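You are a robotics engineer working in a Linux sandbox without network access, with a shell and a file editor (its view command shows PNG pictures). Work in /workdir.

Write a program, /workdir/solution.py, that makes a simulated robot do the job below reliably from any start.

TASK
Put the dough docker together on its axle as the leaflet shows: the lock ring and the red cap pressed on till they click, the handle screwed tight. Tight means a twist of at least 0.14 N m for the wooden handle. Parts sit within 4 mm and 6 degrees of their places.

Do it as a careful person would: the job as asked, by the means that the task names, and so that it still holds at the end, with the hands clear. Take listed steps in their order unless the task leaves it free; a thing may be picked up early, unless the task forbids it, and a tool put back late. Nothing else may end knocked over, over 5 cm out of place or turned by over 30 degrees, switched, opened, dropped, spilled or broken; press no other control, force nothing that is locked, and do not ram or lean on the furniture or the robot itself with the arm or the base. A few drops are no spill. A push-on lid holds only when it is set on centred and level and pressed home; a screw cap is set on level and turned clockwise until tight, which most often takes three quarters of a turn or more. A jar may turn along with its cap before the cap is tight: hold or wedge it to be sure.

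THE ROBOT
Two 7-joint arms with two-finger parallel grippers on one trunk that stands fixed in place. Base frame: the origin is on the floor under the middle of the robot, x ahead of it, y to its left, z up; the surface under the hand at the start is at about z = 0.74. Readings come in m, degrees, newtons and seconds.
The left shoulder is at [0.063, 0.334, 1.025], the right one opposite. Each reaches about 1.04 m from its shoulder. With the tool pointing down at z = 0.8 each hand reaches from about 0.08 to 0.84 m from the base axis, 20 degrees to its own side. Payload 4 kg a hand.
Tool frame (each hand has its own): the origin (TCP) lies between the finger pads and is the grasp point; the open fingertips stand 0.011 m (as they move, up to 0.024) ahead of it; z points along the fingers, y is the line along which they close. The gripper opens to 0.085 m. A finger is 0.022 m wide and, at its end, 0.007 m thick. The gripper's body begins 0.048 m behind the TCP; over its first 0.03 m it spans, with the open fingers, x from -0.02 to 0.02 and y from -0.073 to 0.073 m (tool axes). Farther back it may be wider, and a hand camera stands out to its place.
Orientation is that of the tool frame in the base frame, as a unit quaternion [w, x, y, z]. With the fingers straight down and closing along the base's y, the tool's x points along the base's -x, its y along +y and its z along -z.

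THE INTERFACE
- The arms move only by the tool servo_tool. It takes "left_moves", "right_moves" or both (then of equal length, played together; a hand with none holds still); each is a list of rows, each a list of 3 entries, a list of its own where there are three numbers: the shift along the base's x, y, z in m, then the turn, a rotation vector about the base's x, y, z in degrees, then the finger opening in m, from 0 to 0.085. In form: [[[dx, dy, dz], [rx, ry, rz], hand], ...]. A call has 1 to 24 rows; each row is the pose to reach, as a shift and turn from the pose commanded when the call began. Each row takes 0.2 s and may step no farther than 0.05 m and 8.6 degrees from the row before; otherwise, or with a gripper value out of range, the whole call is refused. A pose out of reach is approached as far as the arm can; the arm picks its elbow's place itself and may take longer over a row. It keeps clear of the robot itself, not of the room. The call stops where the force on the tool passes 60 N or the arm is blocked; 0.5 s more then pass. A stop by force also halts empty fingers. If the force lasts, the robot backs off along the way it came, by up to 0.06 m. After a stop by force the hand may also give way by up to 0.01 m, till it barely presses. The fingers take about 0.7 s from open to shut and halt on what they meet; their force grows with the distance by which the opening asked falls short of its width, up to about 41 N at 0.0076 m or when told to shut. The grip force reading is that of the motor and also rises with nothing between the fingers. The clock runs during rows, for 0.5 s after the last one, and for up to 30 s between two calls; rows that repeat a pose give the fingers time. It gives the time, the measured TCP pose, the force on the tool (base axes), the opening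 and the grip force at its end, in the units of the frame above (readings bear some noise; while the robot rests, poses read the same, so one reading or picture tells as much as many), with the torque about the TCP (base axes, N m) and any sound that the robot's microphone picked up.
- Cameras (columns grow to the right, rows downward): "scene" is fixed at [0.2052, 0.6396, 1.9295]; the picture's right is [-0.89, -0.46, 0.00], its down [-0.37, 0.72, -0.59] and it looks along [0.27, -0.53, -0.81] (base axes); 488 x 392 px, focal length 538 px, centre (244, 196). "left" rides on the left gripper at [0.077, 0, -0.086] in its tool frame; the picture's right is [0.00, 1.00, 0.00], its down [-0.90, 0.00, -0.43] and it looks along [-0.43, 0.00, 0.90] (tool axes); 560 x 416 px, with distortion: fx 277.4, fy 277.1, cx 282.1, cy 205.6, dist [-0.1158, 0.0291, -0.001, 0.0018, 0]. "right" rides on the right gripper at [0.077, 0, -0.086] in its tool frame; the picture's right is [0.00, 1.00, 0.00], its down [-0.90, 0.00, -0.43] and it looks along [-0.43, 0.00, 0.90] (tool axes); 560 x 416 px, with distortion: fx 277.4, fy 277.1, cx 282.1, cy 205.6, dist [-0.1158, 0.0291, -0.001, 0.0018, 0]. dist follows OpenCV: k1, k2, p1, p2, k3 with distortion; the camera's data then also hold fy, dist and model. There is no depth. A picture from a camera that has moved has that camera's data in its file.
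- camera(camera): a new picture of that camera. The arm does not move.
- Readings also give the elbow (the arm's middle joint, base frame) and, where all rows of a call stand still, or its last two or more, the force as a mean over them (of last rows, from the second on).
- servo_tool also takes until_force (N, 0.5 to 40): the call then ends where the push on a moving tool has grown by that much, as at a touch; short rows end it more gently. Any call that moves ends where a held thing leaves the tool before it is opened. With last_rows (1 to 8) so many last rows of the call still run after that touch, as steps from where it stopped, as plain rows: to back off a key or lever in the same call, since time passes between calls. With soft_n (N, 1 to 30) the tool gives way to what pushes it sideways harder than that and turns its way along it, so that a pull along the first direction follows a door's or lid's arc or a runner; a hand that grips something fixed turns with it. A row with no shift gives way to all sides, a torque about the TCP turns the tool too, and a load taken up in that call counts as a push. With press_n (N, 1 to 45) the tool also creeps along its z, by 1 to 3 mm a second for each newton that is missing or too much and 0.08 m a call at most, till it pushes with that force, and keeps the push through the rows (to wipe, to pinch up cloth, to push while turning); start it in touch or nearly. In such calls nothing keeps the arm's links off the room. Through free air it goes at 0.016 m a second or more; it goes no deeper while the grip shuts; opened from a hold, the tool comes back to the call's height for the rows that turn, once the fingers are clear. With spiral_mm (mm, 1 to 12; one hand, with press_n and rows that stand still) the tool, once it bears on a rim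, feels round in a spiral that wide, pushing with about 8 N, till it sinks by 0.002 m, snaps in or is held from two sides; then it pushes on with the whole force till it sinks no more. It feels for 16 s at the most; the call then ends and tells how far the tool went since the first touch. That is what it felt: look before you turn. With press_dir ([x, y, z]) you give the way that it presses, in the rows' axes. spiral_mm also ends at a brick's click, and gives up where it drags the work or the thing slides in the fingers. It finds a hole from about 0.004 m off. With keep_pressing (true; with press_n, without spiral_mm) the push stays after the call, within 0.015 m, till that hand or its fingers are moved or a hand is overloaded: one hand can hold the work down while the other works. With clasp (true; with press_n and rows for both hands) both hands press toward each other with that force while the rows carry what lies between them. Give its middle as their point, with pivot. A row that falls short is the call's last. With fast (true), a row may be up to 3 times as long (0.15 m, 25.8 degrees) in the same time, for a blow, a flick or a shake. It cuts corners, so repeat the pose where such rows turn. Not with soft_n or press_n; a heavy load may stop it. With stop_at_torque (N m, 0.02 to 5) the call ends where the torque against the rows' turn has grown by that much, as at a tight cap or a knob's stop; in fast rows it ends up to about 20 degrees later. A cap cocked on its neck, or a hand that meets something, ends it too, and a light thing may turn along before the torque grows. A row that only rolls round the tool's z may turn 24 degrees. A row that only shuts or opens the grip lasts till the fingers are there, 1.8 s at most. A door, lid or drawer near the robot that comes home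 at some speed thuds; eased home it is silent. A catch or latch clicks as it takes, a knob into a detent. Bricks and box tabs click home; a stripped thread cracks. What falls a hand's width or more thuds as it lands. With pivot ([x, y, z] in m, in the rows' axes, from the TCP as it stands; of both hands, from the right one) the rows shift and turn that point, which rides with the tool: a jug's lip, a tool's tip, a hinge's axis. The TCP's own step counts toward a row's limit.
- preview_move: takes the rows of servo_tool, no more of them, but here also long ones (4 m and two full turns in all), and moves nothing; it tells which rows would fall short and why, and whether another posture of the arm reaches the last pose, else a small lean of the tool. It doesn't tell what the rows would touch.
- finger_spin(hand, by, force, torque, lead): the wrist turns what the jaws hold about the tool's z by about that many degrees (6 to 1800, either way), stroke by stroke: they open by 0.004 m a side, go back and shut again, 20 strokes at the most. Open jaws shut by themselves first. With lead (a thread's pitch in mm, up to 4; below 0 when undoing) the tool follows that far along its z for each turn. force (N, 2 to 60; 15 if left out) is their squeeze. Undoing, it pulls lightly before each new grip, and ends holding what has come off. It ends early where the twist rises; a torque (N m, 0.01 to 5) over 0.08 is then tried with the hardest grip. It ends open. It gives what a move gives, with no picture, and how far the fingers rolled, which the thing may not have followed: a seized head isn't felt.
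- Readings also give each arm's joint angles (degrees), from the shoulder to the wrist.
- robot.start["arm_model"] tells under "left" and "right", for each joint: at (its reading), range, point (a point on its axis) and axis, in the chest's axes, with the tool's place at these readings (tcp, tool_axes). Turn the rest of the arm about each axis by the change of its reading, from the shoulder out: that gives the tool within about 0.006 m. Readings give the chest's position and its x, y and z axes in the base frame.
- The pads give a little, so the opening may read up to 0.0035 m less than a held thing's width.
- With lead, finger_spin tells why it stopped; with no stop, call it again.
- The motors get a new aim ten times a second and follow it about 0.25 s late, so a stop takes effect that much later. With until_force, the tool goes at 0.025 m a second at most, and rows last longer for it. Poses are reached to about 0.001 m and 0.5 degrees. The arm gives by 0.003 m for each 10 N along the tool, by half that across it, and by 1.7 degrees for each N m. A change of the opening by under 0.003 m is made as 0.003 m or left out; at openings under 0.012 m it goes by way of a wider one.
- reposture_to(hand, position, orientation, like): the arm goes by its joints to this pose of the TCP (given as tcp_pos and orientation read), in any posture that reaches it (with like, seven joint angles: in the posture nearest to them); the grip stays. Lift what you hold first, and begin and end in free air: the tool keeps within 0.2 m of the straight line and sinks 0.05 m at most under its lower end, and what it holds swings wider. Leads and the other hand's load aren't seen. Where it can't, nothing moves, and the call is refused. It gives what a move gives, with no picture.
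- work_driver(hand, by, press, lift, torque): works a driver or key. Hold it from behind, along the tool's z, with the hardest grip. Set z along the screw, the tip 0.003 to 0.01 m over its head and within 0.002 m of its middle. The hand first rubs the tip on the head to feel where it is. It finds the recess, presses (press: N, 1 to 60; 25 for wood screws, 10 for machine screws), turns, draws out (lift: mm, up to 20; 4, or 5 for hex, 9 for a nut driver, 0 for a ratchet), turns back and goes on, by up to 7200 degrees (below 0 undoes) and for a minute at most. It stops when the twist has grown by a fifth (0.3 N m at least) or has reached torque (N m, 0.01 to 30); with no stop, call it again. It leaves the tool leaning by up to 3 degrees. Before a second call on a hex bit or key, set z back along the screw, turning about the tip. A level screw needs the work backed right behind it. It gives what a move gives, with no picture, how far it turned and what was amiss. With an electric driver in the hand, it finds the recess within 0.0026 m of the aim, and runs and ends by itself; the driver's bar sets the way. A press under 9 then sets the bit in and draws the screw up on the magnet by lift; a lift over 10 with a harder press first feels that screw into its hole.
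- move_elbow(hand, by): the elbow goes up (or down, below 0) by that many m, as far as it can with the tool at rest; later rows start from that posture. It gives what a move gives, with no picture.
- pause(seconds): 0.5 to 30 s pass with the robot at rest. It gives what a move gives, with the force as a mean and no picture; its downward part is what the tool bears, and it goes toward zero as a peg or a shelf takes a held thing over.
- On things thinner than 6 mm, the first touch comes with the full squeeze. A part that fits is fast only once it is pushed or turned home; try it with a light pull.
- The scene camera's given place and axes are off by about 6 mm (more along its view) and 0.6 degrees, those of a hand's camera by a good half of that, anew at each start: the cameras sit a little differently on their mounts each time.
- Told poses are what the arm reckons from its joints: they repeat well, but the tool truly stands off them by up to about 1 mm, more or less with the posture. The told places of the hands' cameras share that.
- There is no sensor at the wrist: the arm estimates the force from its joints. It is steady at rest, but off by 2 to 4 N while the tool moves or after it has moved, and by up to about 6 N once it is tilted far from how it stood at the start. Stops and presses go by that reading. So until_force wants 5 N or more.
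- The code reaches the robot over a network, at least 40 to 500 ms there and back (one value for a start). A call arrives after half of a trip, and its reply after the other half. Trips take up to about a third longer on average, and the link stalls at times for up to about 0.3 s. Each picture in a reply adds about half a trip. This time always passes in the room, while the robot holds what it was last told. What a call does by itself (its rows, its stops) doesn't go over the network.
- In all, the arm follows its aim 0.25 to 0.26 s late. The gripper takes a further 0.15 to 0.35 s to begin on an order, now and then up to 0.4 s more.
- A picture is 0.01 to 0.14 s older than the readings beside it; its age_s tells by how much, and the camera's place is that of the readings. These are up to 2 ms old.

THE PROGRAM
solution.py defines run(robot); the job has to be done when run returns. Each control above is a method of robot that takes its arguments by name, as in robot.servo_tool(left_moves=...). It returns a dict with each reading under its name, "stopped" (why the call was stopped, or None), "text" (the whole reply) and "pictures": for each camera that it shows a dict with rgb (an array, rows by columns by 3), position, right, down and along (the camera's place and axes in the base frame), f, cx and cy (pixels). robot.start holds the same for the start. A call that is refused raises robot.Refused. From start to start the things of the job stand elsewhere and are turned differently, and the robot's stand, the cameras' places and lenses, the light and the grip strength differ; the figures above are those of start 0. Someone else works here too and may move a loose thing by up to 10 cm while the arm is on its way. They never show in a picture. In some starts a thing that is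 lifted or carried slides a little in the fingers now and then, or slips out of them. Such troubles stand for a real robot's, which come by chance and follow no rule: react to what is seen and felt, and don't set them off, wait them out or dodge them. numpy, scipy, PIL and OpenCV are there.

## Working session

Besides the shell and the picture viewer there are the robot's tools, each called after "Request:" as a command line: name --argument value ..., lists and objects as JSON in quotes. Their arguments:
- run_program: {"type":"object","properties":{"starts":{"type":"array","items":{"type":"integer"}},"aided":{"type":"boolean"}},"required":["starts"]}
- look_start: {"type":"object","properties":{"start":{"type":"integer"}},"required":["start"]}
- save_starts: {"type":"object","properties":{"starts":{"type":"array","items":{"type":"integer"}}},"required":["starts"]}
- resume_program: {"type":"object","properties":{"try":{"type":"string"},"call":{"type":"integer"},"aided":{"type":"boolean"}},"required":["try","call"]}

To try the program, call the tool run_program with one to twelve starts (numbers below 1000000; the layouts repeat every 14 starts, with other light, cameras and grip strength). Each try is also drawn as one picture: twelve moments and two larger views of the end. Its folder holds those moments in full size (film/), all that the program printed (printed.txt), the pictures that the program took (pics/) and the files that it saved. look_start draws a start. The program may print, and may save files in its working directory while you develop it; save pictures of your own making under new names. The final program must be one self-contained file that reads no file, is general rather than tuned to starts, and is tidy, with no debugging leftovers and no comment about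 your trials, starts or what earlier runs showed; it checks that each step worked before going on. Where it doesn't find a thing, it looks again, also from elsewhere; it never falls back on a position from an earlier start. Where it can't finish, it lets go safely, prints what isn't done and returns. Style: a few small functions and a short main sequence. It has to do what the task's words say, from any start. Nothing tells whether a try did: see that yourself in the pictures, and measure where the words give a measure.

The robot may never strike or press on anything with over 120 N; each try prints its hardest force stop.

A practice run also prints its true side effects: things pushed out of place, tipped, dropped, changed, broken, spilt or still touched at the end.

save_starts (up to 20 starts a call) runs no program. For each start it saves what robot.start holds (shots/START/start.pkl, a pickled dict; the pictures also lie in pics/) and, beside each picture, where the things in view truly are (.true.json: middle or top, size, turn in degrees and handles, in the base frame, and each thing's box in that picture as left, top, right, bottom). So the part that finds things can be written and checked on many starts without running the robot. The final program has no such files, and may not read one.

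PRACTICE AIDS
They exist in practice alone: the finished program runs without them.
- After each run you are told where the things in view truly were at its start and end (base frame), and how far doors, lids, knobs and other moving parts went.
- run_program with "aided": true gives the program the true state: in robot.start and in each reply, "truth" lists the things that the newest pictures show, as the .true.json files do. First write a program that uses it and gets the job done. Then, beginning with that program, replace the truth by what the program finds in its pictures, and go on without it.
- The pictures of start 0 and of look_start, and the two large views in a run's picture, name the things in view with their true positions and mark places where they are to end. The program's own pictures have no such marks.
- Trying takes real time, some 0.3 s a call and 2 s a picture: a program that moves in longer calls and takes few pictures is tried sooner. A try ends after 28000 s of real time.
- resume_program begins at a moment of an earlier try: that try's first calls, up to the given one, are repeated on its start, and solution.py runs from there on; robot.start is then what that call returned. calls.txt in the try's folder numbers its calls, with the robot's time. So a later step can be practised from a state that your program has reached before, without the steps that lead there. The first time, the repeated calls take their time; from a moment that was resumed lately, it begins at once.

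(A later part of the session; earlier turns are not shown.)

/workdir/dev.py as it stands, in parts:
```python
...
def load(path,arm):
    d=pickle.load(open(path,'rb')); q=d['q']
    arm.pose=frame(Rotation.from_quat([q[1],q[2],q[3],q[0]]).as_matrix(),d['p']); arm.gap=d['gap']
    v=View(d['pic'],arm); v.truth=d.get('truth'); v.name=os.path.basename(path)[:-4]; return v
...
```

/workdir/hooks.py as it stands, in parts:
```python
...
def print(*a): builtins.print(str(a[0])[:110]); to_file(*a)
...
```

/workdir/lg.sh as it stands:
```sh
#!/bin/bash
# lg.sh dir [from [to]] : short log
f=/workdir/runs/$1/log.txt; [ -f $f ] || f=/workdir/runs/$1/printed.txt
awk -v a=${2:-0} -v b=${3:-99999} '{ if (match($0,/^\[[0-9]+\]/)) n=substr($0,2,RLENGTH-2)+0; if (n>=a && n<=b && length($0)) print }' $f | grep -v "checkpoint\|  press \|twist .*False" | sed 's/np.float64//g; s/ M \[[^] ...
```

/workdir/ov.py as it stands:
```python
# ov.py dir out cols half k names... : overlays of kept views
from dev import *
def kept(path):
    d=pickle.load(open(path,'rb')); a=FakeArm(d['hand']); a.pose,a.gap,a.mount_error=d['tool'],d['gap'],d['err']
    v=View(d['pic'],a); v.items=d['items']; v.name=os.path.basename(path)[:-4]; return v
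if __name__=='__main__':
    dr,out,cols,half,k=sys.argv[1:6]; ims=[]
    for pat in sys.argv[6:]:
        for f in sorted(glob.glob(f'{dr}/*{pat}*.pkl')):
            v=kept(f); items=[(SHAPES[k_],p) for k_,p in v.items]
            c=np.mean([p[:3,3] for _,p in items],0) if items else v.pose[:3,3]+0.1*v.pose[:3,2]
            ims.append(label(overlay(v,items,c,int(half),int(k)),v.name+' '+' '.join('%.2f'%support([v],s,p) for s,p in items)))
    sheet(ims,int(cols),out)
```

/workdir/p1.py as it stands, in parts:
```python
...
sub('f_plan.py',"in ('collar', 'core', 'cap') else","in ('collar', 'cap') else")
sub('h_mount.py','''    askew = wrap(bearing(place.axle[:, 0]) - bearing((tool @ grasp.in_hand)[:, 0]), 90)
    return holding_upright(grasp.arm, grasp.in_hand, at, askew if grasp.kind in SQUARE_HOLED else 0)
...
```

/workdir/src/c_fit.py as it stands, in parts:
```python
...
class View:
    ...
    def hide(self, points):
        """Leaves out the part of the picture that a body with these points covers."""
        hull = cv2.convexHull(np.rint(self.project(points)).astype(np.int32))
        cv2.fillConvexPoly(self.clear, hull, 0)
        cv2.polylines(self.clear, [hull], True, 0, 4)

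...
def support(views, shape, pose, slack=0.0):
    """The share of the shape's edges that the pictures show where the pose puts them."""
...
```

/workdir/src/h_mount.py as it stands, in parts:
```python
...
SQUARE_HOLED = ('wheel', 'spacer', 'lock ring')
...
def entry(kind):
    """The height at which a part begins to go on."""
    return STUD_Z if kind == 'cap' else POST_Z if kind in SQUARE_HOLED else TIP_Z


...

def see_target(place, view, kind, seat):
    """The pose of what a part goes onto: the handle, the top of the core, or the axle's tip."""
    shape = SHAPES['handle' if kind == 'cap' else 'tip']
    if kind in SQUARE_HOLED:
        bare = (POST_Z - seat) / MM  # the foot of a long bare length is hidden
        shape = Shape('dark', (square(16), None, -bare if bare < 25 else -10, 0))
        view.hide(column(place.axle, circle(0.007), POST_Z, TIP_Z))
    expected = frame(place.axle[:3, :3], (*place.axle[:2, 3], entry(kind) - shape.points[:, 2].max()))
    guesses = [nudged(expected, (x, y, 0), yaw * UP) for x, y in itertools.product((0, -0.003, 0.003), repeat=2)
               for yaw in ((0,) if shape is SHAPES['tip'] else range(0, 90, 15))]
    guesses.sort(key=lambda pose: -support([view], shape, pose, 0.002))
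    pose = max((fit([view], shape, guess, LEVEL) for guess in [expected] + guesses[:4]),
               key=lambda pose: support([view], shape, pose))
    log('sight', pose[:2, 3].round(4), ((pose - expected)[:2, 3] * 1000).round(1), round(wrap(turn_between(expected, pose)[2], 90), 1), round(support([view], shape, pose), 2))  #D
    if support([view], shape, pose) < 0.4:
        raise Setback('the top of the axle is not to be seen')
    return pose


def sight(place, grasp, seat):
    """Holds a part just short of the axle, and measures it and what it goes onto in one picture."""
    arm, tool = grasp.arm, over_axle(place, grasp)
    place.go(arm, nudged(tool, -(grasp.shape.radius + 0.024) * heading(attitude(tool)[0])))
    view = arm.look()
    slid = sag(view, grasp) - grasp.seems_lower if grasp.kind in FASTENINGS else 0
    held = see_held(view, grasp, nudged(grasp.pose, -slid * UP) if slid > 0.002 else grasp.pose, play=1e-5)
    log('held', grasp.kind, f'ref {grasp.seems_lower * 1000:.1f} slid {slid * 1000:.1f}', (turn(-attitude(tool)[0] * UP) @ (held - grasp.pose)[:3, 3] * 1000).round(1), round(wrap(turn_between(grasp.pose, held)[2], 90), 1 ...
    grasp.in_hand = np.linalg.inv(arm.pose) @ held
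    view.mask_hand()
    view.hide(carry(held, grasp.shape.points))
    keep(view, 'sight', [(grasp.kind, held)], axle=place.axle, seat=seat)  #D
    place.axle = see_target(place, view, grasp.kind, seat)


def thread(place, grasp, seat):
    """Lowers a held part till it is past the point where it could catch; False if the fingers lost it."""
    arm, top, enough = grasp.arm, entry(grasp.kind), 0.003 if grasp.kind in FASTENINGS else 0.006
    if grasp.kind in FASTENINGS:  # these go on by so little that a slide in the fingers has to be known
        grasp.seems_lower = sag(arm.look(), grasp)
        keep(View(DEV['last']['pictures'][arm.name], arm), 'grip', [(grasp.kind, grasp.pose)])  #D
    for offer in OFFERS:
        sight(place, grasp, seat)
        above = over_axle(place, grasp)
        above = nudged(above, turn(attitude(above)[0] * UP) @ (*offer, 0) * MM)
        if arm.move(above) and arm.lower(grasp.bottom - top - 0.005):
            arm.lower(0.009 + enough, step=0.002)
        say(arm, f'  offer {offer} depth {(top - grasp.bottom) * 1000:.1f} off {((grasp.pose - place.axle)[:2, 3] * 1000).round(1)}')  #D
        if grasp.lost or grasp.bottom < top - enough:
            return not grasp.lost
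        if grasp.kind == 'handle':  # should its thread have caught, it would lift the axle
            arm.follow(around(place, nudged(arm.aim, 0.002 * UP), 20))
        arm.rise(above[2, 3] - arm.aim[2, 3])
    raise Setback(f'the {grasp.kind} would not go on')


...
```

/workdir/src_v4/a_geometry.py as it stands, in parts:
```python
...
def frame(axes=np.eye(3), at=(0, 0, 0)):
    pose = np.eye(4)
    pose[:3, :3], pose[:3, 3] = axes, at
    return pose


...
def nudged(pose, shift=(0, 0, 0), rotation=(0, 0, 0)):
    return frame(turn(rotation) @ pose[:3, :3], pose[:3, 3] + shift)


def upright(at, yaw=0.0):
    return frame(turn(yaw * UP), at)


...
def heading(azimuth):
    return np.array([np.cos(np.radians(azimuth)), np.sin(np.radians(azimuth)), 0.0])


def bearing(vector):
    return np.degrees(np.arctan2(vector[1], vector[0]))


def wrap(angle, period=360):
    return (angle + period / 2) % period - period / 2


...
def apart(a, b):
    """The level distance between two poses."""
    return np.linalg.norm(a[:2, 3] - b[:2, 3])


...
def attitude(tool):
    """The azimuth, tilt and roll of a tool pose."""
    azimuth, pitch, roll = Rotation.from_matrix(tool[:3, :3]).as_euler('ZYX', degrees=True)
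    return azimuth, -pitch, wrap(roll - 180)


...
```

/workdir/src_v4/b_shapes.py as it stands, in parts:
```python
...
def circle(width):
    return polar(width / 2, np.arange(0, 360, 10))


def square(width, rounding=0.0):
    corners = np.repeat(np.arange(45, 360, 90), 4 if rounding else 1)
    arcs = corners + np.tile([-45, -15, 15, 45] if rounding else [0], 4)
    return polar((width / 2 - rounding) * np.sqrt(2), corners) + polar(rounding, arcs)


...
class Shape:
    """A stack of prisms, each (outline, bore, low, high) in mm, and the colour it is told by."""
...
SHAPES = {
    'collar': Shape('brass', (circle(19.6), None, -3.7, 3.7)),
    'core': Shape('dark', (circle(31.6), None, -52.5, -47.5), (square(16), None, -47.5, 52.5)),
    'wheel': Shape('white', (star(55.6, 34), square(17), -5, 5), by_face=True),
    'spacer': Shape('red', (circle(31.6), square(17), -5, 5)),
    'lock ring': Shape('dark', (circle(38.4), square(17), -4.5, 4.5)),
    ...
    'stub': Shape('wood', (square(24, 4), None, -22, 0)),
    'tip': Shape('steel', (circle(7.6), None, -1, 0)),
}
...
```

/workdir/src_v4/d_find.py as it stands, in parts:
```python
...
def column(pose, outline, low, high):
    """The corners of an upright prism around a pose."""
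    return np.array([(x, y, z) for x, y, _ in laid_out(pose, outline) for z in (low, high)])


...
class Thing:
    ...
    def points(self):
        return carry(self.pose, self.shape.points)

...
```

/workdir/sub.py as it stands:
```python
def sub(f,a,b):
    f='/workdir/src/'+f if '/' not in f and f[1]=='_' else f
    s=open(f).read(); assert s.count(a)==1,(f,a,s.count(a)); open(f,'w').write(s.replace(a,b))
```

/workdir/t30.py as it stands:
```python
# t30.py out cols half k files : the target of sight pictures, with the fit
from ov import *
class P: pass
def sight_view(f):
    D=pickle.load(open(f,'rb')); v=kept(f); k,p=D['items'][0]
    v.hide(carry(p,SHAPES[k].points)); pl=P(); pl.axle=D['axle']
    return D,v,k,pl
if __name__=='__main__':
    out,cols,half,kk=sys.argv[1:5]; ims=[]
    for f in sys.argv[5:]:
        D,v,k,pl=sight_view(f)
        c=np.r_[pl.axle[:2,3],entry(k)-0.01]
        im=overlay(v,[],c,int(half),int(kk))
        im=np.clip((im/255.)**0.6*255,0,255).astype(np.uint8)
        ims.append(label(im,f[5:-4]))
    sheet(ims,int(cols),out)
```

View /workdir/v/s48.png

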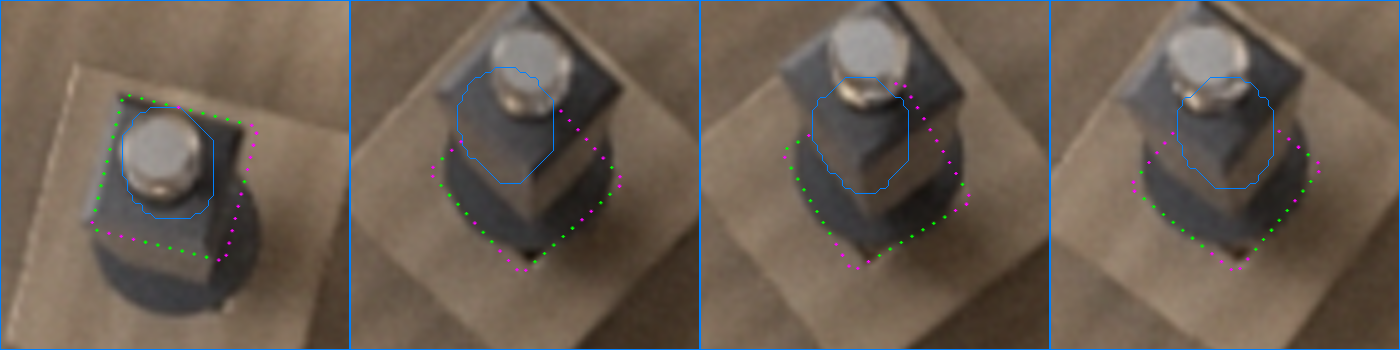

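```bash
cd /workdir && cat > t31.py <<'E'
from t30 import *
from multiprocessing import Pool
COLOURS['slate']=(-1.9,0,1.5)
def mk(w,z,c='dark'): return Shape(c,(square(w),None,z-0.2,z))
VAR=[(mk(16,0),1),(mk(15.5,0),1),(mk(15,0),1),(mk(15.5,0,'slate'),1),(mk(15.5,0),0)]
def target(at,yaw0,v,shape,w):
    def merit(pose,slack=0.0):
        return support([v],shape,pose,slack)+w*support([v],SHAPES['tip'],nudged(pose,(TIP_Z-POST_Z)*UP),max(slack,0.001))
    expected = upright((*at,POST_Z),yaw0)
    guesses = [nudged(expected, (x, y, 0), yaw * UP) for x, y in itertools.product((0, -0.003, 0.003), repeat=2) for yaw in range(0, 90, 15)]
    guesses.sort(key=lambda pose: -merit(pose, 0.002))
    pose = max((fit([v], shape, guess, LEVEL,0.002) for guess in [expected] + guesses[:5]), key=merit)
    return pose,support([v],shape,pose),merit(pose)
def one(d):
    cv2.setNumThreads(1); R=[]; rng=np.random.default_rng(0)
    cps=sorted(glob.glob(d+'/cp_s*.pkl'))
    if not cps: return d,R
    B=pickle.load(open(cps[0],'rb'))['board']
    for f in sorted(glob.glob(d+'/*sight.pkl')):
        D,v,k,pl=sight_view(f)
        if k not in SQUARE_HOLED: continue
        for j in range(2):
            at=B[:2,3]+j*0.003*heading(rng.uniform(0,360))[:2]; y0=rng.uniform(0,90)
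            R.append((f,attitude(v.tool),[target(at,y0,v,*s) for s in VAR],B))
    return d,R
if __name__=='__main__':
    ds=[d for d in sorted(glob.glob('runs/02[1-6]_*'))]
    with Pool(2) as p: res=p.map(one,ds)
    pickle.dump(res,open('t31.pkl','wb'))
E
time python3 t31.py; cat > t32.py <<'E'
from t30 import *
for d,R in pickle.load(open('t31.pkl','rb')):
    if len(R)<5: continue
    o=d[5:].replace('_start','s')
    for m in range(len(R[0][2])):
        xy=np.array([r[2][m][0][:2,3] for r in R])*1000; s=np.array([r[2][m][1] for r in R]); e=np.linalg.norm(xy-np.median(xy,0),axis=1)
        y=np.array([bearing(r[2][m][0][:,0]) for r in R]); 
        o+=f' | {s.min():.2f} {np.median(s):.2f} {np.median(e):.1f} {e.max():.1f} r{np.linalg.norm(xy[::2]-xy[1::2],axis=1).max():.1f} y{np.abs(wrap(y[:2]-y[3],90)).max():2.0f}'
    print(o, 'B%.1f'%np.linalg.norm(xy-R[0][3][:2,3]*1000,axis=1).max())
E
python3 t32.py
```

```text
021s28 | 0.73 0.91 0.4 0.7 r0.1 y 1 | 0.72 0.84 0.3 0.7 r0.1 y 1 | 0.53 0.71 0.3 0.7 r0.3 y 2 | 0.70 0.84 0.4 0.6 r0.1 y 1 | 0.72 0.84 0.3 0.7 r0.1 y 1 B1.0
021s30 | 0.62 0.88 0.4 1.0 r0.1 y 1 | 0.59 0.90 0.4 0.8 r0.1 y 2 | 0.49 0.74 0.5 1.0 r1.4 y 2 | 0.57 0.88 0.4 0.9 r0.3 y 2 | 0.59 0.90 0.4 0.8 r0.1 y 2 B1.2
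021s34 | 0.78 0.94 0.8 3.4 r0.1 y 1 | 0.72 0.87 1.0 3.3 r0.3 y 1 | 0.57 0.69 1.2 3.0 r1.3 y 1 | 0.74 0.87 1.0 3.3 r0.4 y 0 | 0.71 0.87 0.9 3.4 r0.1 y 0 B3.1
021s38 | 0.74 0.89 0.4 2.1 r0.0 y 1 | 0.71 0.88 0.3 2.1 r0.1 y 1 | 0.49 0.72 0.5 2.1 r0.7 y 3 | 0.69 0.86 0.3 2.1 r0.1 y 2 | 0.71 0.88 0.3 2.1 r0.1 y 1 B2.2
022s34 | 0.77 0.93 1.8 2.4 r0.2 y 0 | 0.75 0.92 1.8 2.4 r0.5 y 0 | 0.57 0.75 1.7 2.3 r0.4 y 2 | 0.75 0.92 1.8 2.4 r0.1 y 1 | 0.75 0.92 1.8 2.4 r0.2 y 0 B2.8
022s35 | 0.69 0.95 0.6 1.5 r0.0 y 1 | 0.67 0.88 0.6 1.6 r0.1 y 2 | 0.57 0.70 0.8 2.0 r1.0 y 3 | 0.66 0.87 0.6 1.5 r0.1 y 2 | 0.67 0.88 0.6 1.6 r0.1 y 1 B2.6
022s36 | 0.65 0.87 0.7 2.2 r1.7 y 0 | 0.68 0.91 0.7 1.8 r0.2 y 2 | 0.61 0.82 0.6 1.5 r0.6 y 3 | 0.65 0.89 0.8 2.0 r1.7 y 2 | 0.68 0.91 0.7 1.8 r0.2 y 2 B2.8
022s37 | 0.83 0.94 0.4 0.7 r0.1 y 1 | 0.76 0.94 0.3 0.6 r0.1 y 1 | 0.60 0.76 0.3 0.6 r0.1 y 1 | 0.76 0.95 0.3 0.6 r0.1 y 1 | 0.77 0.95 0.3 0.6 r0.0 y 1 B0.9
022s39 | 0.58 0.94 0.2 0.5 r0.0 y 0 | 0.54 0.87 0.2 0.6 r0.2 y 1 | 0.42 0.70 0.3 0.9 r0.4 y 5 | 0.55 0.87 0.2 0.6 r0.0 y 0 | 0.54 0.87 0.3 0.6 r0.2 y 1 B1.4
022s40 | 0.65 0.91 0.6 1.1 r0.1 y 1 | 0.63 0.80 0.6 1.3 r0.2 y 1 | 0.45 0.70 0.6 1.2 r1.2 y 5 | 0.66 0.82 0.6 1.3 r0.2 y 1 | 0.63 0.80 0.6 1.3 r0.2 y 1 B2.2
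024s41 | 0.74 0.89 0.3 0.8 r0.1 y 1 | 0.68 0.89 0.3 0.8 r0.2 y 1 | 0.56 0.78 0.4 0.8 r1.1 y 1 | 0.64 0.83 0.3 0.9 r0.2 y 1 | 0.68 0.90 0.3 0.9 r0.1 y 2 B1.3
025s42 | 0.86 0.92 0.2 0.6 r0.1 y 1 | 0.82 0.89 0.2 0.6 r0.0 y 0 | 0.60 0.75 0.3 0.7 r0.6 y 1 | 0.82 0.89 0.2 0.6 r0.0 y 0 | 0.83 0.89 0.2 0.6 r0.0 y 0 B1.6
025s43 | 0.56 0.85 0.5 0.9 r0.2 y 2 | 0.66 0.91 0.5 0.7 r0.0 y 1 | 0.65 0.77 0.5 1.0 r0.3 y 0 | 0.65 0.91 0.5 0.8 r0.0 y 1 | 0.66 0.91 0.5 0.8 r0.2 y 1 B1.3
025s45 | 0.80 0.93 0.6 1.2 r0.0 y 0 | 0.79 0.88 0.6 1.3 r0.1 y 0 | 0.55 0.73 0.8 1.6 r0.5 y 1 | 0.79 0.86 0.6 1.2 r0.1 y 1 | 0.79 0.88 0.6 1.3 r0.1 y 1 B1.8
025s46 | 0.82 0.90 0.5 1.8 r0.2 y 1 | 0.76 0.88 0.5 1.8 r0.2 y 1 | 0.52 0.75 0.7 1.8 r0.3 y 2 | 0.71 0.88 0.5 1.8 r0.2 y 0 | 0.76 0.88 0.5 1.8 r0.2 y 1 B2.9
025s47 | 0.75 0.91 0.3 0.7 r0.1 y 2 | 0.51 0.87 0.3 2.5 r2.1 y 1 | 0.43 0.71 0.4 3.0 r3.6 y 1 | 0.63 0.86 0.4 0.7 r0.1 y 2 | 0.65 0.88 0.3 0.7 r0.2 y 1 B1.6
025s55 | 0.66 0.91 0.4 1.0 r0.1 y 1 | 0.63 0.87 0.4 1.1 r0.1 y 1 | 0.56 0.72 0.5 1.2 r0.7 y 1 | 0.72 0.87 0.4 1.0 r0.1 y 1 | 0.64 0.87 0.4 1.0 r0.1 y 0 B1.3
026s44 | 0.59 0.92 0.3 0.6 r0.0 y 1 | 0.64 0.87 0.3 0.4 r0.0 y 0 | 0.60 0.72 0.5 0.8 r0.3 y 2 | 0.64 0.86 0.3 0.4 r0.1 y 0 | 0.65 0.87 0.3 0.4 r0.0 y 0 B1.2
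026s48 | 0.55 0.70 0.3 1.6 r0.2 y 0 | 0.54 0.67 0.3 1.5 r0.1 y 1 | 0.58 0.66 0.3 1.5 r0.2 y 1 | 0.62 0.73 0.3 1.4 r0.2 y 1 | 0.55 0.68 0.3 1.4 r0.7 y 2 B2.5
026s49 | 0.65 0.89 0.4 1.8 r0.1 y 2 | 0.69 0.93 0.4 1.8 r0.0 y 0 | 0.60 0.75 0.5 1.9 r0.2 y 1 | 0.70 0.92 0.4 1.8 r0.0 y 0 | 0.70 0.93 0.4 1.8 r0.1 y 1 B1.2
026s50 | 0.70 0.88 0.3 1.1 r0.1 y 4 | 0.75 0.93 0.4 0.7 r0.1 y 1 | 0.70 0.76 0.4 0.6 r0.2 y 0 | 0.75 0.91 0.4 0.7 r0.1 y 1 | 0.75 0.93 0.4 0.7 r0.1 y 2 B1.0
026s51 | 0.81 0.90 0.6 1.1 r0.0 y 0 | 0.75 0.85 0.6 1.3 r0.1 y 0 | 0.59 0.75 0.6 1.5 r0.7 y 3 | 0.67 0.81 0.5 1.2 r0.1 y 1 | 0.75 0.85 0.6 1.3 r0.0 y 0 B1.6
026s52 | 0.78 0.93 0.4 2.2 r0.0 y 0 | 0.78 0.86 0.3 2.0 r0.0 y 0 | 0.58 0.68 0.4 2.3 r0.6 y 1 | 0.69 0.86 0.3 2.0 r0.0 y 1 | 0.78 0.86 0.3 2.1 r0.1 y 1 B2.7
026s53 | 0.79 0.88 0.3 1.1 r0.0 y 4 | 0.71 0.81 0.5 1.1 r1.0 y 4 | 0.59 0.66 0.4 1.3 r0.8 y 7 | 0.72 0.81 0.4 1.2 r0.2 y 4 | 0.72 0.81 0.5 1.1 r0.1 y 4 B1.1
026s54 | 0.65 0.90 0.5 2.2 r0.1 y 2 | 0.58 0.88 0.5 2.2 r1.1 y 0 | 0.50 0.73 0.7 2.3 r0.9 y 1 | 0.53 0.88 0.5 2.2 r0.8 y 8 | 0.62 0.88 0.5 2.2 r0.1 y 0 B1.6
real	1m50.114s
user	3m33.810s
sys	0m0.230s
```

```bash
cd /workdir && cp -r src src_v5 && python3 - <<'E'
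from sub import sub
sub('b_shapes.py',"""    'tip': Shape(""","""    'post': Shape('dark', (square(15.8), None, -0.2, 0)),  # the core's top; its sides mirror what is around
    'tip': Shape(""")
sub('h_mount.py',"""def see_target(place, view, kind, seat):""","""def see_target(place, view, kind):""")
sub('h_mount.py',"""    shape = SHAPES['handle' if kind == 'cap' else 'tip']
    if kind in SQUARE_HOLED:
        bare = (POST_Z - seat) / MM  # the foot of a long bare length is hidden
        shape = Shape('dark', (square(16), None, -bare if bare < 25 else -10, 0))
        view.hide(column(place.axle, circle(0.007), POST_Z, TIP_Z))
    expected = frame(place.axle[:3, :3], (*place.axle[:2, 3], entry(kind) - shape.points[:, 2].max()))
    guesses = [nudged(expected, (x, y, 0), yaw * UP) for x, y in itertools.product((0, -0.003, 0.003), repeat=2)
               for yaw in ((0,) if shape is SHAPES['tip'] else range(0, 90, 15))]
    guesses.sort(key=lambda pose: -support([view], shape, pose, 0.002))
    pose = max((fit([view], shape, guess, LEVEL) for guess in [expected] + guesses[:4]),
""","""    shape = SHAPES['handle' if kind == 'cap' else 'post' if kind in SQUARE_HOLED else 'tip']
    expected, plumb = (frame(place.axle[:3, :3], (*known[:2, 3], entry(kind) - shape.points[:, 2].max()))
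                       for known in (place.axle, place.board))
    shifts, yaws = (0, -0.003, 0.003), (0,) if shape is SHAPES['tip'] else range(0, 90, 15)
    guesses = [nudged(middle, (x, y, 0), yaw * UP)
               for middle, x, y, yaw in itertools.product((expected, plumb), shifts, shifts, yaws)]
    guesses.sort(key=lambda pose: -support([view], shape, pose, 0.002))
    pose = max((fit([view], shape, guess, LEVEL) for guess in [expected, plumb] + guesses[:6]),
""")
sub('h_mount.py',"def sight(place, grasp, seat):","def sight(place, grasp):")
sub('h_mount.py',"axle=place.axle, seat=seat)  #D","axle=place.axle, board=place.board)  #D")
sub('h_mount.py',"see_target(place, view, grasp.kind, seat)","see_target(place, view, grasp.kind)")
sub('h_mount.py',"def thread(place, grasp, seat):","def thread(place, grasp):")
sub('h_mount.py',"        sight(place, grasp, seat)","        sight(place, grasp)")
sub('h_mount.py',"thread(place, grasp, seat)","thread(place, grasp)")
E
cat > t34.py <<'E'
from t30 import *
from multiprocessing import Pool
def one(d):
    cv2.setNumThreads(1); o=d[5:].replace('_start','s')
    cps=sorted(glob.glob(d+'/cp_s*.pkl'))
    if not cps: return o
    B=pickle.load(open(cps[0],'rb'))['board']; R={}
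    for f in sorted(glob.glob(d+'/*sight.pkl')):
        D,v,k,pl=sight_view(f); pl.board=B; s='handle' if k=='cap' else 'post' if k in SQUARE_HOLED else 'tip'
        try: p=see_target(pl,v,k); R.setdefault(s,[]).append((support([v],SHAPES[s],p),apart(p,B)*1000))
        except Setback: R.setdefault(s,[]).append((0,0))
    return o+''.join(f' | {s} n{len(r)} min {min(r)[0]:.2f} off {max(x[1] for x in r):.1f}' for s,r in R.items())
if __name__=='__main__':
    with Pool(2) as p: print('\n'.join(p.map(one,sorted(glob.glob('runs/02[1-9]_*')))))
E
python3 t34.py
```

```text
021s28 | tip n4 min 0.51 off 0.7 | post n10 min 0.72 off 0.9 | handle n3 min 0.91 off 0.4
021s30 | tip n5 min 0.57 off 2.0 | post n11 min 0.67 off 1.2 | handle n1 min 0.82 off 0.7
021s34 | tip n2 min 0.80 off 1.9 | post n12 min 0.77 off 3.0
021s38 | tip n4 min 0.57 off 3.4 | post n11 min 0.74 off 2.3 | handle n3 min 0.94 off 2.1
022s34 | tip n4 min 0.75 off 2.3 | post n10 min 0.79 off 2.9 | handle n1 min 0.96 off 2.0
022s35 | tip n4 min 0.68 off 3.0 | post n13 min 0.70 off 2.6 | handle n1 min 0.95 off 1.8
022s36 | tip n4 min 0.46 off 1.3 | post n10 min 0.71 off 3.0 | handle n1 min 0.91 off 0.9
022s37 | tip n4 min 0.57 off 1.1 | post n10 min 0.81 off 0.8 | handle n19 min 0.92 off 1.1
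022s39 | tip n4 min 0.69 off 1.3 | post n10 min 0.58 off 1.3 | handle n2 min 0.96 off 0.9
022s40 | tip n4 min 0.52 off 1.4 | post n11 min 0.66 off 2.1 | handle n1 min 0.85 off 1.7
023s31
023s41
024s41 | tip n4 min 0.65 off 1.6 | post n10 min 0.72 off 1.4 | handle n10 min 0.91 off 1.2
025s42 | tip n4 min 0.55 off 1.1 | post n10 min 0.86 off 1.6 | handle n1 min 0.91 off 0.3
025s43 | tip n5 min 0.78 off 0.6 | post n10 min 0.61 off 1.3 | handle n1 min 0.92 off 0.4
025s45 | tip n4 min 0.65 off 2.1 | post n13 min 0.81 off 1.7 | handle n1 min 0.96 off 1.2
025s46 | tip n4 min 0.74 off 2.0 | post n10 min 0.84 off 2.9 | handle n1 min 0.92 off 1.1
025s47 | tip n4 min 0.71 off 1.1 | post n10 min 0.74 off 1.6 | handle n1 min 0.95 off 0.4
025s55 | tip n4 min 0.58 off 1.1 | post n10 min 0.68 off 1.3 | handle n1 min 0.95 off 0.7
026s44 | tip n2 min 0.83 off 1.3 | post n8 min 0.62 off 1.2
026s48 | tip n2 min 0.68 off 1.7 | post n17 min 0.00 off 10.7
026s49 | tip n4 min 0.57 off 1.5 | post n10 min 0.69 off 1.2 | handle n1 min 0.95 off 1.0
026s50 | tip n4 min 0.55 off 1.7 | post n10 min 0.72 off 1.0 | handle n1 min 0.93 off 1.0
026s51 | tip n4 min 0.58 off 2.1 | post n10 min 0.81 off 1.5 | handle n1 min 0.95 off 0.9
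026s52 | tip n4 min 0.67 off 2.1 | post n10 min 0.81 off 2.8 | handle n1 min 0.95 off 2.0
026s53 | tip n4 min 0.57 off 1.8 | post n10 min 0.77 off 1.2 | handle n1 min 0.92 off 0.6
026s54 | tip n4 min 0.56 off 1.4 | post n11 min 0.64 off 1.5 | handle n1 min 0.96 off 0.8
```

```bash
cd /workdir && grep -n -B6 -A4 "Setback" runs/026_start50/log.txt | sed 's/np.float64//g; s/ M \[[^]]*\] Mz [-0-9.]*//' | cut -c1-200 | head -50; grep -n -B3 -A1 "fell short" runs/026_start53/log.txt | sed 's/np.float64//g; s/ M \[[^]]*\] Mz [-0-9.]*//' | cut -c1-330
```

```text
12-[49] drifted l t 151.5 z 1.0799 err [-0.5  0.5 -0.1] att [19.  4. -0.] F [-0.8, -0.1, -1.2] gap 0.0755 q [16, 23, 54, 80, -20, 82, 18]  
13-[52] checkpoint s0
14-[58] found [('collar', [0.449, 0.068, 0.744], 0, (0.67))]
15-[60] drifted l t 174.1 z 1.0797 err [-0.3  0.4 -0.3] att [19.  4.  0.] F [-0.2, 0.1, -0.6] gap 0.0291 q [22, 27, 66, 80, -26, 85, 24]  
16-[64] confirm collar [1.5 0.5 0. ] [0.  0.  4.6] [0.68]
17-[64] SETBACK
18:Setback: no room for the fingers at the collar.
19-[75] found [('collar', [0.448, 0.068, 0.749], 43, (0.68)), ('core', [0.574, 0.14, 0.805], 0, (0.57)), ('cap', [0.488, -0.081, 0.758], 79, (0.48))]
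20-[76] drifted l t 227.2 z 1.0796 err [-0.1  0.  -0.4] att [19.  4. -0.] F [0.5, 0.6, 0.6] gap 0.0392 q [22, 27, 67, 80, -26, 86, 24]  
21-[80] confirm collar [-0.3 -1.4 -0. ] [ 0.  -0.   3.9] [0.93]
22-[84] picked collar r t 242.1 z 0.7799 err [-0.2 -0.  -0. ] att [15. 22.  0.] F [1.5, -0.5, 0.8] gap 0.0192 q [8, 37, -3, 122, 12, -2, -7]  
--
138-[368]   press 0.8 l t 791.0 z 0.9660 err [ 0.7 -0.6 11.4] att [-27.   9.   0.] F [0.9, 0.6, 15.7] gap 0.0253 q [24, 45, -6, 54, 5, 72, -2]  
139-[369]   press 0.7 l t 791.9 z 0.9659 err [ 1.3 -1.4 15.3] att [-27.   9.   0.] F [0.9, 0.4, 20.2] gap 0.0256 q [24, 45, -6, 54, 5, 72, -2]  
140-[370]   press 0.6 l t 792.9 z 0.9658 err [ 1.5 -1.3 19.2] att [-27.   9.   0.] F [-0.5, 0.6, 24.6] gap 0.0256 q [24, 45, -6, 54, 5, 72, -2]  
141-[371]   press -0.4 l t 793.9 z 0.9648 err [ 1.6 -1.3 22.2] att [-27.   9.   0.] F [-1.6, 0.7, 28.7] gap 0.0256 q [24, 45, -6, 54, 5, 72, -2]  {'heard': 'snap'}
142-[372] checkpoint s12
143-[372] SETBACK
144:Setback: the collar can be neither gripped nor pushed.
145-[382] found [('collar', [0.448, 0.068, 0.749], 37, (0.67)), ('cap', [0.488, -0.079, 0.76], 75, (0.63))]
146-[384] RESYNC l t 825.4 z 1.0787 err [-0.7  0.9 -1.3] att [19.  4.  0.] F [-0.2, -0.7, 0.5] gap 0.0291 q [22, 27, 67, 80, -26, 85, 24]  
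147-[385] drifted l t 826.4 z 1.0810 err [ 0.4 -0.7  1. ] att [19.  4.  0.] F [-0.7, 1.2, 0.2] gap 0.0291 q [23, 27, 67, 80, -26, 86, 24]  
148-[388] confirm collar [-0.4 -0.2  0. ] [0.  0.  0.7] [0.87]
10-[38] TEXT ['left hand out of reach, approached as far as the arm can: row 10 (row 10: joint 6 at its end (1 is at the shoulder); short by 0.004 m and 6.0 degrees)']
11-[38] travel l t 117.0 z 0.9725 err [0. 0. 0.] att [-70. -32.   1.] F [2.1, -1.6, -0.7] gap 0.0239 q [38, 65, 36, 22, -7, 118, 53]  
12-[39] SETBACK
13:Setback: the arm fell short.
14-[42] TEXT ['left hand out of reach, approached as far as the arm can: row 2 (row 2: joint 6 at its end (1 is at the shoulder); short by 0.012 m and 6.0 degrees)']
15-[42] travel l t 121.4 z 1.0212 err [0. 0. 0.] att [-55. -19.   1.] F [0.7, 1.0, -0.5] gap 0.0239 q [31, 57, 20, 22, -6, 118, 35]  
16-[42] SETBACK
17:Setback: the arm fell short.
18-[43] TEXT ['left hand out of reach, approached as far as the arm can: row 4 (row 4: joint 6 at its end (1 is at the shoulder); short by 0.01 m and 2.0 degrees)']
```

```bash
cd /workdir && python3 - <<'E'
from sub import sub
sub('h_mount.py',"""    expected, plumb = (frame(place.axle[:3, :3], (*known[:2, 3], entry(kind) - shape.points[:, 2].max()))
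                       for known in (place.axle, place.board))
    shifts, yaws = (0, -0.003, 0.003), (0,) if shape is SHAPES['tip'] else range(0, 90, 15)
    guesses = [nudged(middle, (x, y, 0), yaw * UP)
               for middle, x, y, yaw in itertools.product((expected, plumb), shifts, shifts, yaws)]
    guesses.sort(key=lambda pose: -support([view], shape, pose, 0.002))
    pose = max((fit([view], shape, guess, LEVEL) for guess in [expected, plumb] + guesses[:6]),
               key=lambda pose: support([view], shape, pose))
""","""    shifts, yaws, fits = (0, -0.003, 0.003), (0,) if shape is SHAPES['tip'] else range(0, 90, 15), []
    for known in (place.board, place.axle):
        expected = frame(place.axle[:3, :3], (*known[:2, 3], entry(kind) - shape.points[:, 2].max()))
        guesses = [nudged(expected, (x, y, 0), yaw * UP) for x, y, yaw in itertools.product(shifts, shifts, yaws)]
        guesses.sort(key=lambda pose: -support([view], shape, pose, 0.002))
        fits += [fit([view], shape, guess, LEVEL, 0.002) for guess in [expected] + guesses[:5]]
    pose = max(fits, key=lambda pose: support([view], shape, pose))
""")
E
python3 t34.py | awk '{print}' | grep -E "s48|s36|s28|s38"; sed -n 5p runs/026_start50/log.txt | sed 's/np.float64//g' | cut -c1-1300; W=260 ./lg.sh 026_start50 27 100 | grep -v "held\|sight\|drift"; W=260 ./lg.sh 026_start50 372 600 | grep  "found\|picked\|confirm\|put"; W=220 ./lg.sh 026_start53 27 60
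```

```text
021s28 | tip n4 min 0.52 off 0.8 | post n10 min 0.74 off 0.9 | handle n3 min 0.91 off 0.4
021s38 | tip n4 min 0.54 off 3.5 | post n11 min 0.75 off 2.3 | handle n3 min 0.94 off 2.1
022s36 | tip n4 min 0.45 off 1.3 | post n10 min 0.72 off 2.9 | handle n1 min 0.91 off 0.9
026s48 | tip n2 min 0.67 off 1.9 | post n17 min 0.55 off 2.5
[26] found [('lock ring', [0.732, 0.257, 0.757], 0, (0.96)), ('wheel', [0.711, 0.065, 0.757], 0, (0.93)), ('wheel', [0.606, 0.29, 0.757], 0, (0.93)), ('spacer', [0.594, -0.092, 0.757], 0, (0.9)), ('cap', [0.491, -0.081, 0.761], 0, (0.9)), ('handle', [0.643, 0.189, 0.764], 90, (0.9)), ('wheel', [0.785, 0.343, 0.754], 20, (0.89)), ('collar', [0.533, -0.233, 0.756], 0, (0.89)), ('wheel', [0.661, -0.065, 0.757], 0, (0.89)), ('spacer', [0.781, -0.23, 0.754], 44, (0.89)), ('spacer', [0.766, -0.294, 0.757], 0, (0.84)), ('spacer', [0.71, -0.142, 0.757], 0, (0.83)), ('wheel', [0.661, 0.446, 0.753], 17, (0.83)), ('core', [0.574, 0.14, 0.805], 0, (0.83)), ('collar', [0.45, 0.068, 0.748], 33, (0.71))]
[31] confirm wheel [-0.1 -0.5 -0. ] [-0. -0. -0.1] [0.96]
[35] picked wheel l z 0.7750 err [0.3 -0.5 0.1] att [-25. 2. 0.] F [0.6, 1.9, 1.0] gap 0.056 q [20, 70, -8, 35, 8, 73, 0] 
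[40] put down 0.5 l z 0.7750 err [0.7 -0.2 1.5] att [-14. 2. 0.] F [-0.1, -0.5, 4.1] gap 0.056 q [10, 44, -6, 96, 8, 38, -7] 
[48] found [('wheel', [0.605, 0.291, 0.757], 0, (0.93)), ('wheel', [0.542, 0.211, 0.757], 0, (0.91))]
[58] found [('collar', [0.449, 0.068, 0.744], 0, (0.67))]
[64] confirm collar [1.5 0.5 0. ] [0. 0. 4.6] [0.68]
[64] SETBACK
Setback: no room for the fingers at the collar.
[75] found [('collar', [0.448, 0.068, 0.749], 43, (0.68)), ('core', [0.574, 0.14, 0.805], 0, (0.57)), ('cap', [0.488, -0.081, 0.758], 79, (0.48))]
[80] confirm collar [-0.3 -1.4 -0. ] [0. -0. 3.9] [0.93]
[84] picked collar r z 0.7799 err [-0.2 -0. -0. ] att [15. 22. 0.] F [1.5, -0.5, 0.8] gap 0.0192 q [8, 37, -3, 122, 12, -2, -7] 
[89] offer (0, 0) depth 9.8 off [-0.1 0.2] r z 0.9790 err [-0.1 0.2 0. ] att [32. 22. 0.] F [-0.2, -0.6, 0.0] gap 0.0192 q [24, 40, -16, 68, 14, 52, -9] 
[90] low 0.8949 r z 0.9227 err [0.1 -0.4 -0.1] att [32. 22. -0.] F [1.4, 0.1, 0.6] gap 0.0192 q [24, 42, -15, 73, 15, 44, -10] 
[93] inspect collar 1.3 0.67 [-0.2 0.4] others [(10, 0.56), (14, 0.5)] 
[97] confirm core [0.2 0.2 -0. ] [-0. 0. -1.2] [0.56]
[382] found [('collar', [0.448, 0.068, 0.749], 37, (0.67)), ('cap', [0.488, -0.079, 0.76], 75, (0.63))]
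[388] confirm collar [-0.4 -0.2 0. ] [0. 0. 0.7] [0.87]
[392] picked collar l z 0.7676 err [0. -0.6 -0.3] att [-2. 2. -0.] F [-1.1, -1.5, 1.9] gap 0.0195 q [30, 42, -8, 105, 12, 32, -44] 
[397] put down -0.9 l z 0.7783 err [0.3 -0.4 0.1] att [18. -35. -0.] F [-2.6, 1.5, 1.3] gap 0.0192 q [9, 64, -13, 63, -9, 83, -32] 
[406] found [('collar', [0.492, 0.111, 0.756], 0, (0.86))]
[409] confirm collar [0.1 -0.3 -0. ] [-0. 0. 6.6] [0.92]
[413] picked collar l z 0.7801 err [0.1 -0.6 0.2] att [-24. 22. -0.] F [2.0, 0.2, 1.1] gap 0.0192 q [29, 37, 2, 122, -6, -1, 3] 
[425] confirm handle [-0.8 -0.5 -0. ] [-0. -0. -0.6] [0.92 0.73]
[429] picked handle l z 0.7815 err [-0.3 -0.1 -0.4] att [-9. 27. -0.] F [3.0, -2.3, -0.9] gap 0.024 q [19, 42, 5, 110, -8, 0, 0] 
[434] put down 0.2 l z 0.8217 err [0.3 -0.5 1.2] att [79. -63. 1.] F [0.2, 0.6, 3.9] gap 0.024 q [-13, 74, 5, 50, -57, 96, -47] 
[443] found [('handle', [0.642, 0.211, 0.791], 0, (0.9))]
[446] confirm handle [-0.1 -0.1 -0. ] [0. 0. 0.6] [0.96]
[450] picked handle l z 0.8154 err [-0.5 0.3 -0.1] att [-12. 22. 0.] F [3.1, 0.1, 2.2] gap 0.024 q [20, 41, 12, 101, -26, 19, 23] 
[538] confirm cap [-0.9 -0.9 -0. ] [-0. 0. -2.6] [0.92]
[542] picked cap r z 0.7820 err [-0.3 0.2 0.3] att [33. 22. -0.] F [1.7, -1.1, 1.9] gap 0.0221 q [27, 38, -3, 120, 24, 1, -20] 
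The docker is put together.
[27] drifted r z 1.0805 err [-0.1 -0.4 0.5] att [-19. 4. -0.] F [0.0, 0.4, -2.1] gap 0.0851 q [-4, 18, 21, 79, -7, 80, 6] 
[31] confirm handle [-0.6 0.2 -0. ] [-0. 0. 0.4] [0.93 0.77]
[35] picked handle l z 0.7872 err [-0.1 -0.1 0.4] att [1. 27. -0.] F [0.6, -0.6, 2.3] gap 0.0239 q [37, 51, 5, 85, 28, 24, -59] 
[38] TEXT ['left hand out of reach, approached as far as the arm can: row 10 (row 10: joint 6 at its end (1 is at the shoulder); short by 0.004 m and 6.0 degrees)']
[38] travel l z 0.9725 err [0. 0. 0.] att [-70. -32. 1.] F [2.1, -1.6, -0.7] gap 0.0239 q [38, 65, 36, 22, -7, 118, 53] 
[39] SETBACK
Setback: the arm fell short.
[42] TEXT ['left hand out of reach, approached as far as the arm can: row 2 (row 2: joint 6 at its end (1 is at the shoulder); short by 0.012 m and 6.0 degrees)']
[42] travel l z 1.0212 err [0. 0. 0.] att [-55. -19. 1.] F [0.7, 1.0, -0.5] gap 0.0239 q [31, 57, 20, 22, -6, 118, 35] 
[42] SETBACK
Setback: the arm fell short.
[43] TEXT ['left hand out of reach, approached as far as the arm can: row 4 (row 4: joint 6 at its end (1 is at the shoulder); short by 0.01 m and 2.0 degrees)']
[47] put down 3.2 l z 0.8211 err [0.3 -0.8 0.1] att [-111. -63. 0.] F [0.4, 0.5, 3.3] gap 0.0239 q [66, 69, 30, 74, 27, 76, 50] stopped in row 4 (left hand): the force on the tool changed by as much 
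[56] found [('handle', [0.538, 0.153, 0.791], 0, (0.88))]
[58] drifted l z 1.0796 err [0.2 0. -0.4] att [19. 4. -0.] F [-1.3, 1.8, -1.1] gap 0.0437 q [24, 29, 72, 80, -29, 86, 26] 
```

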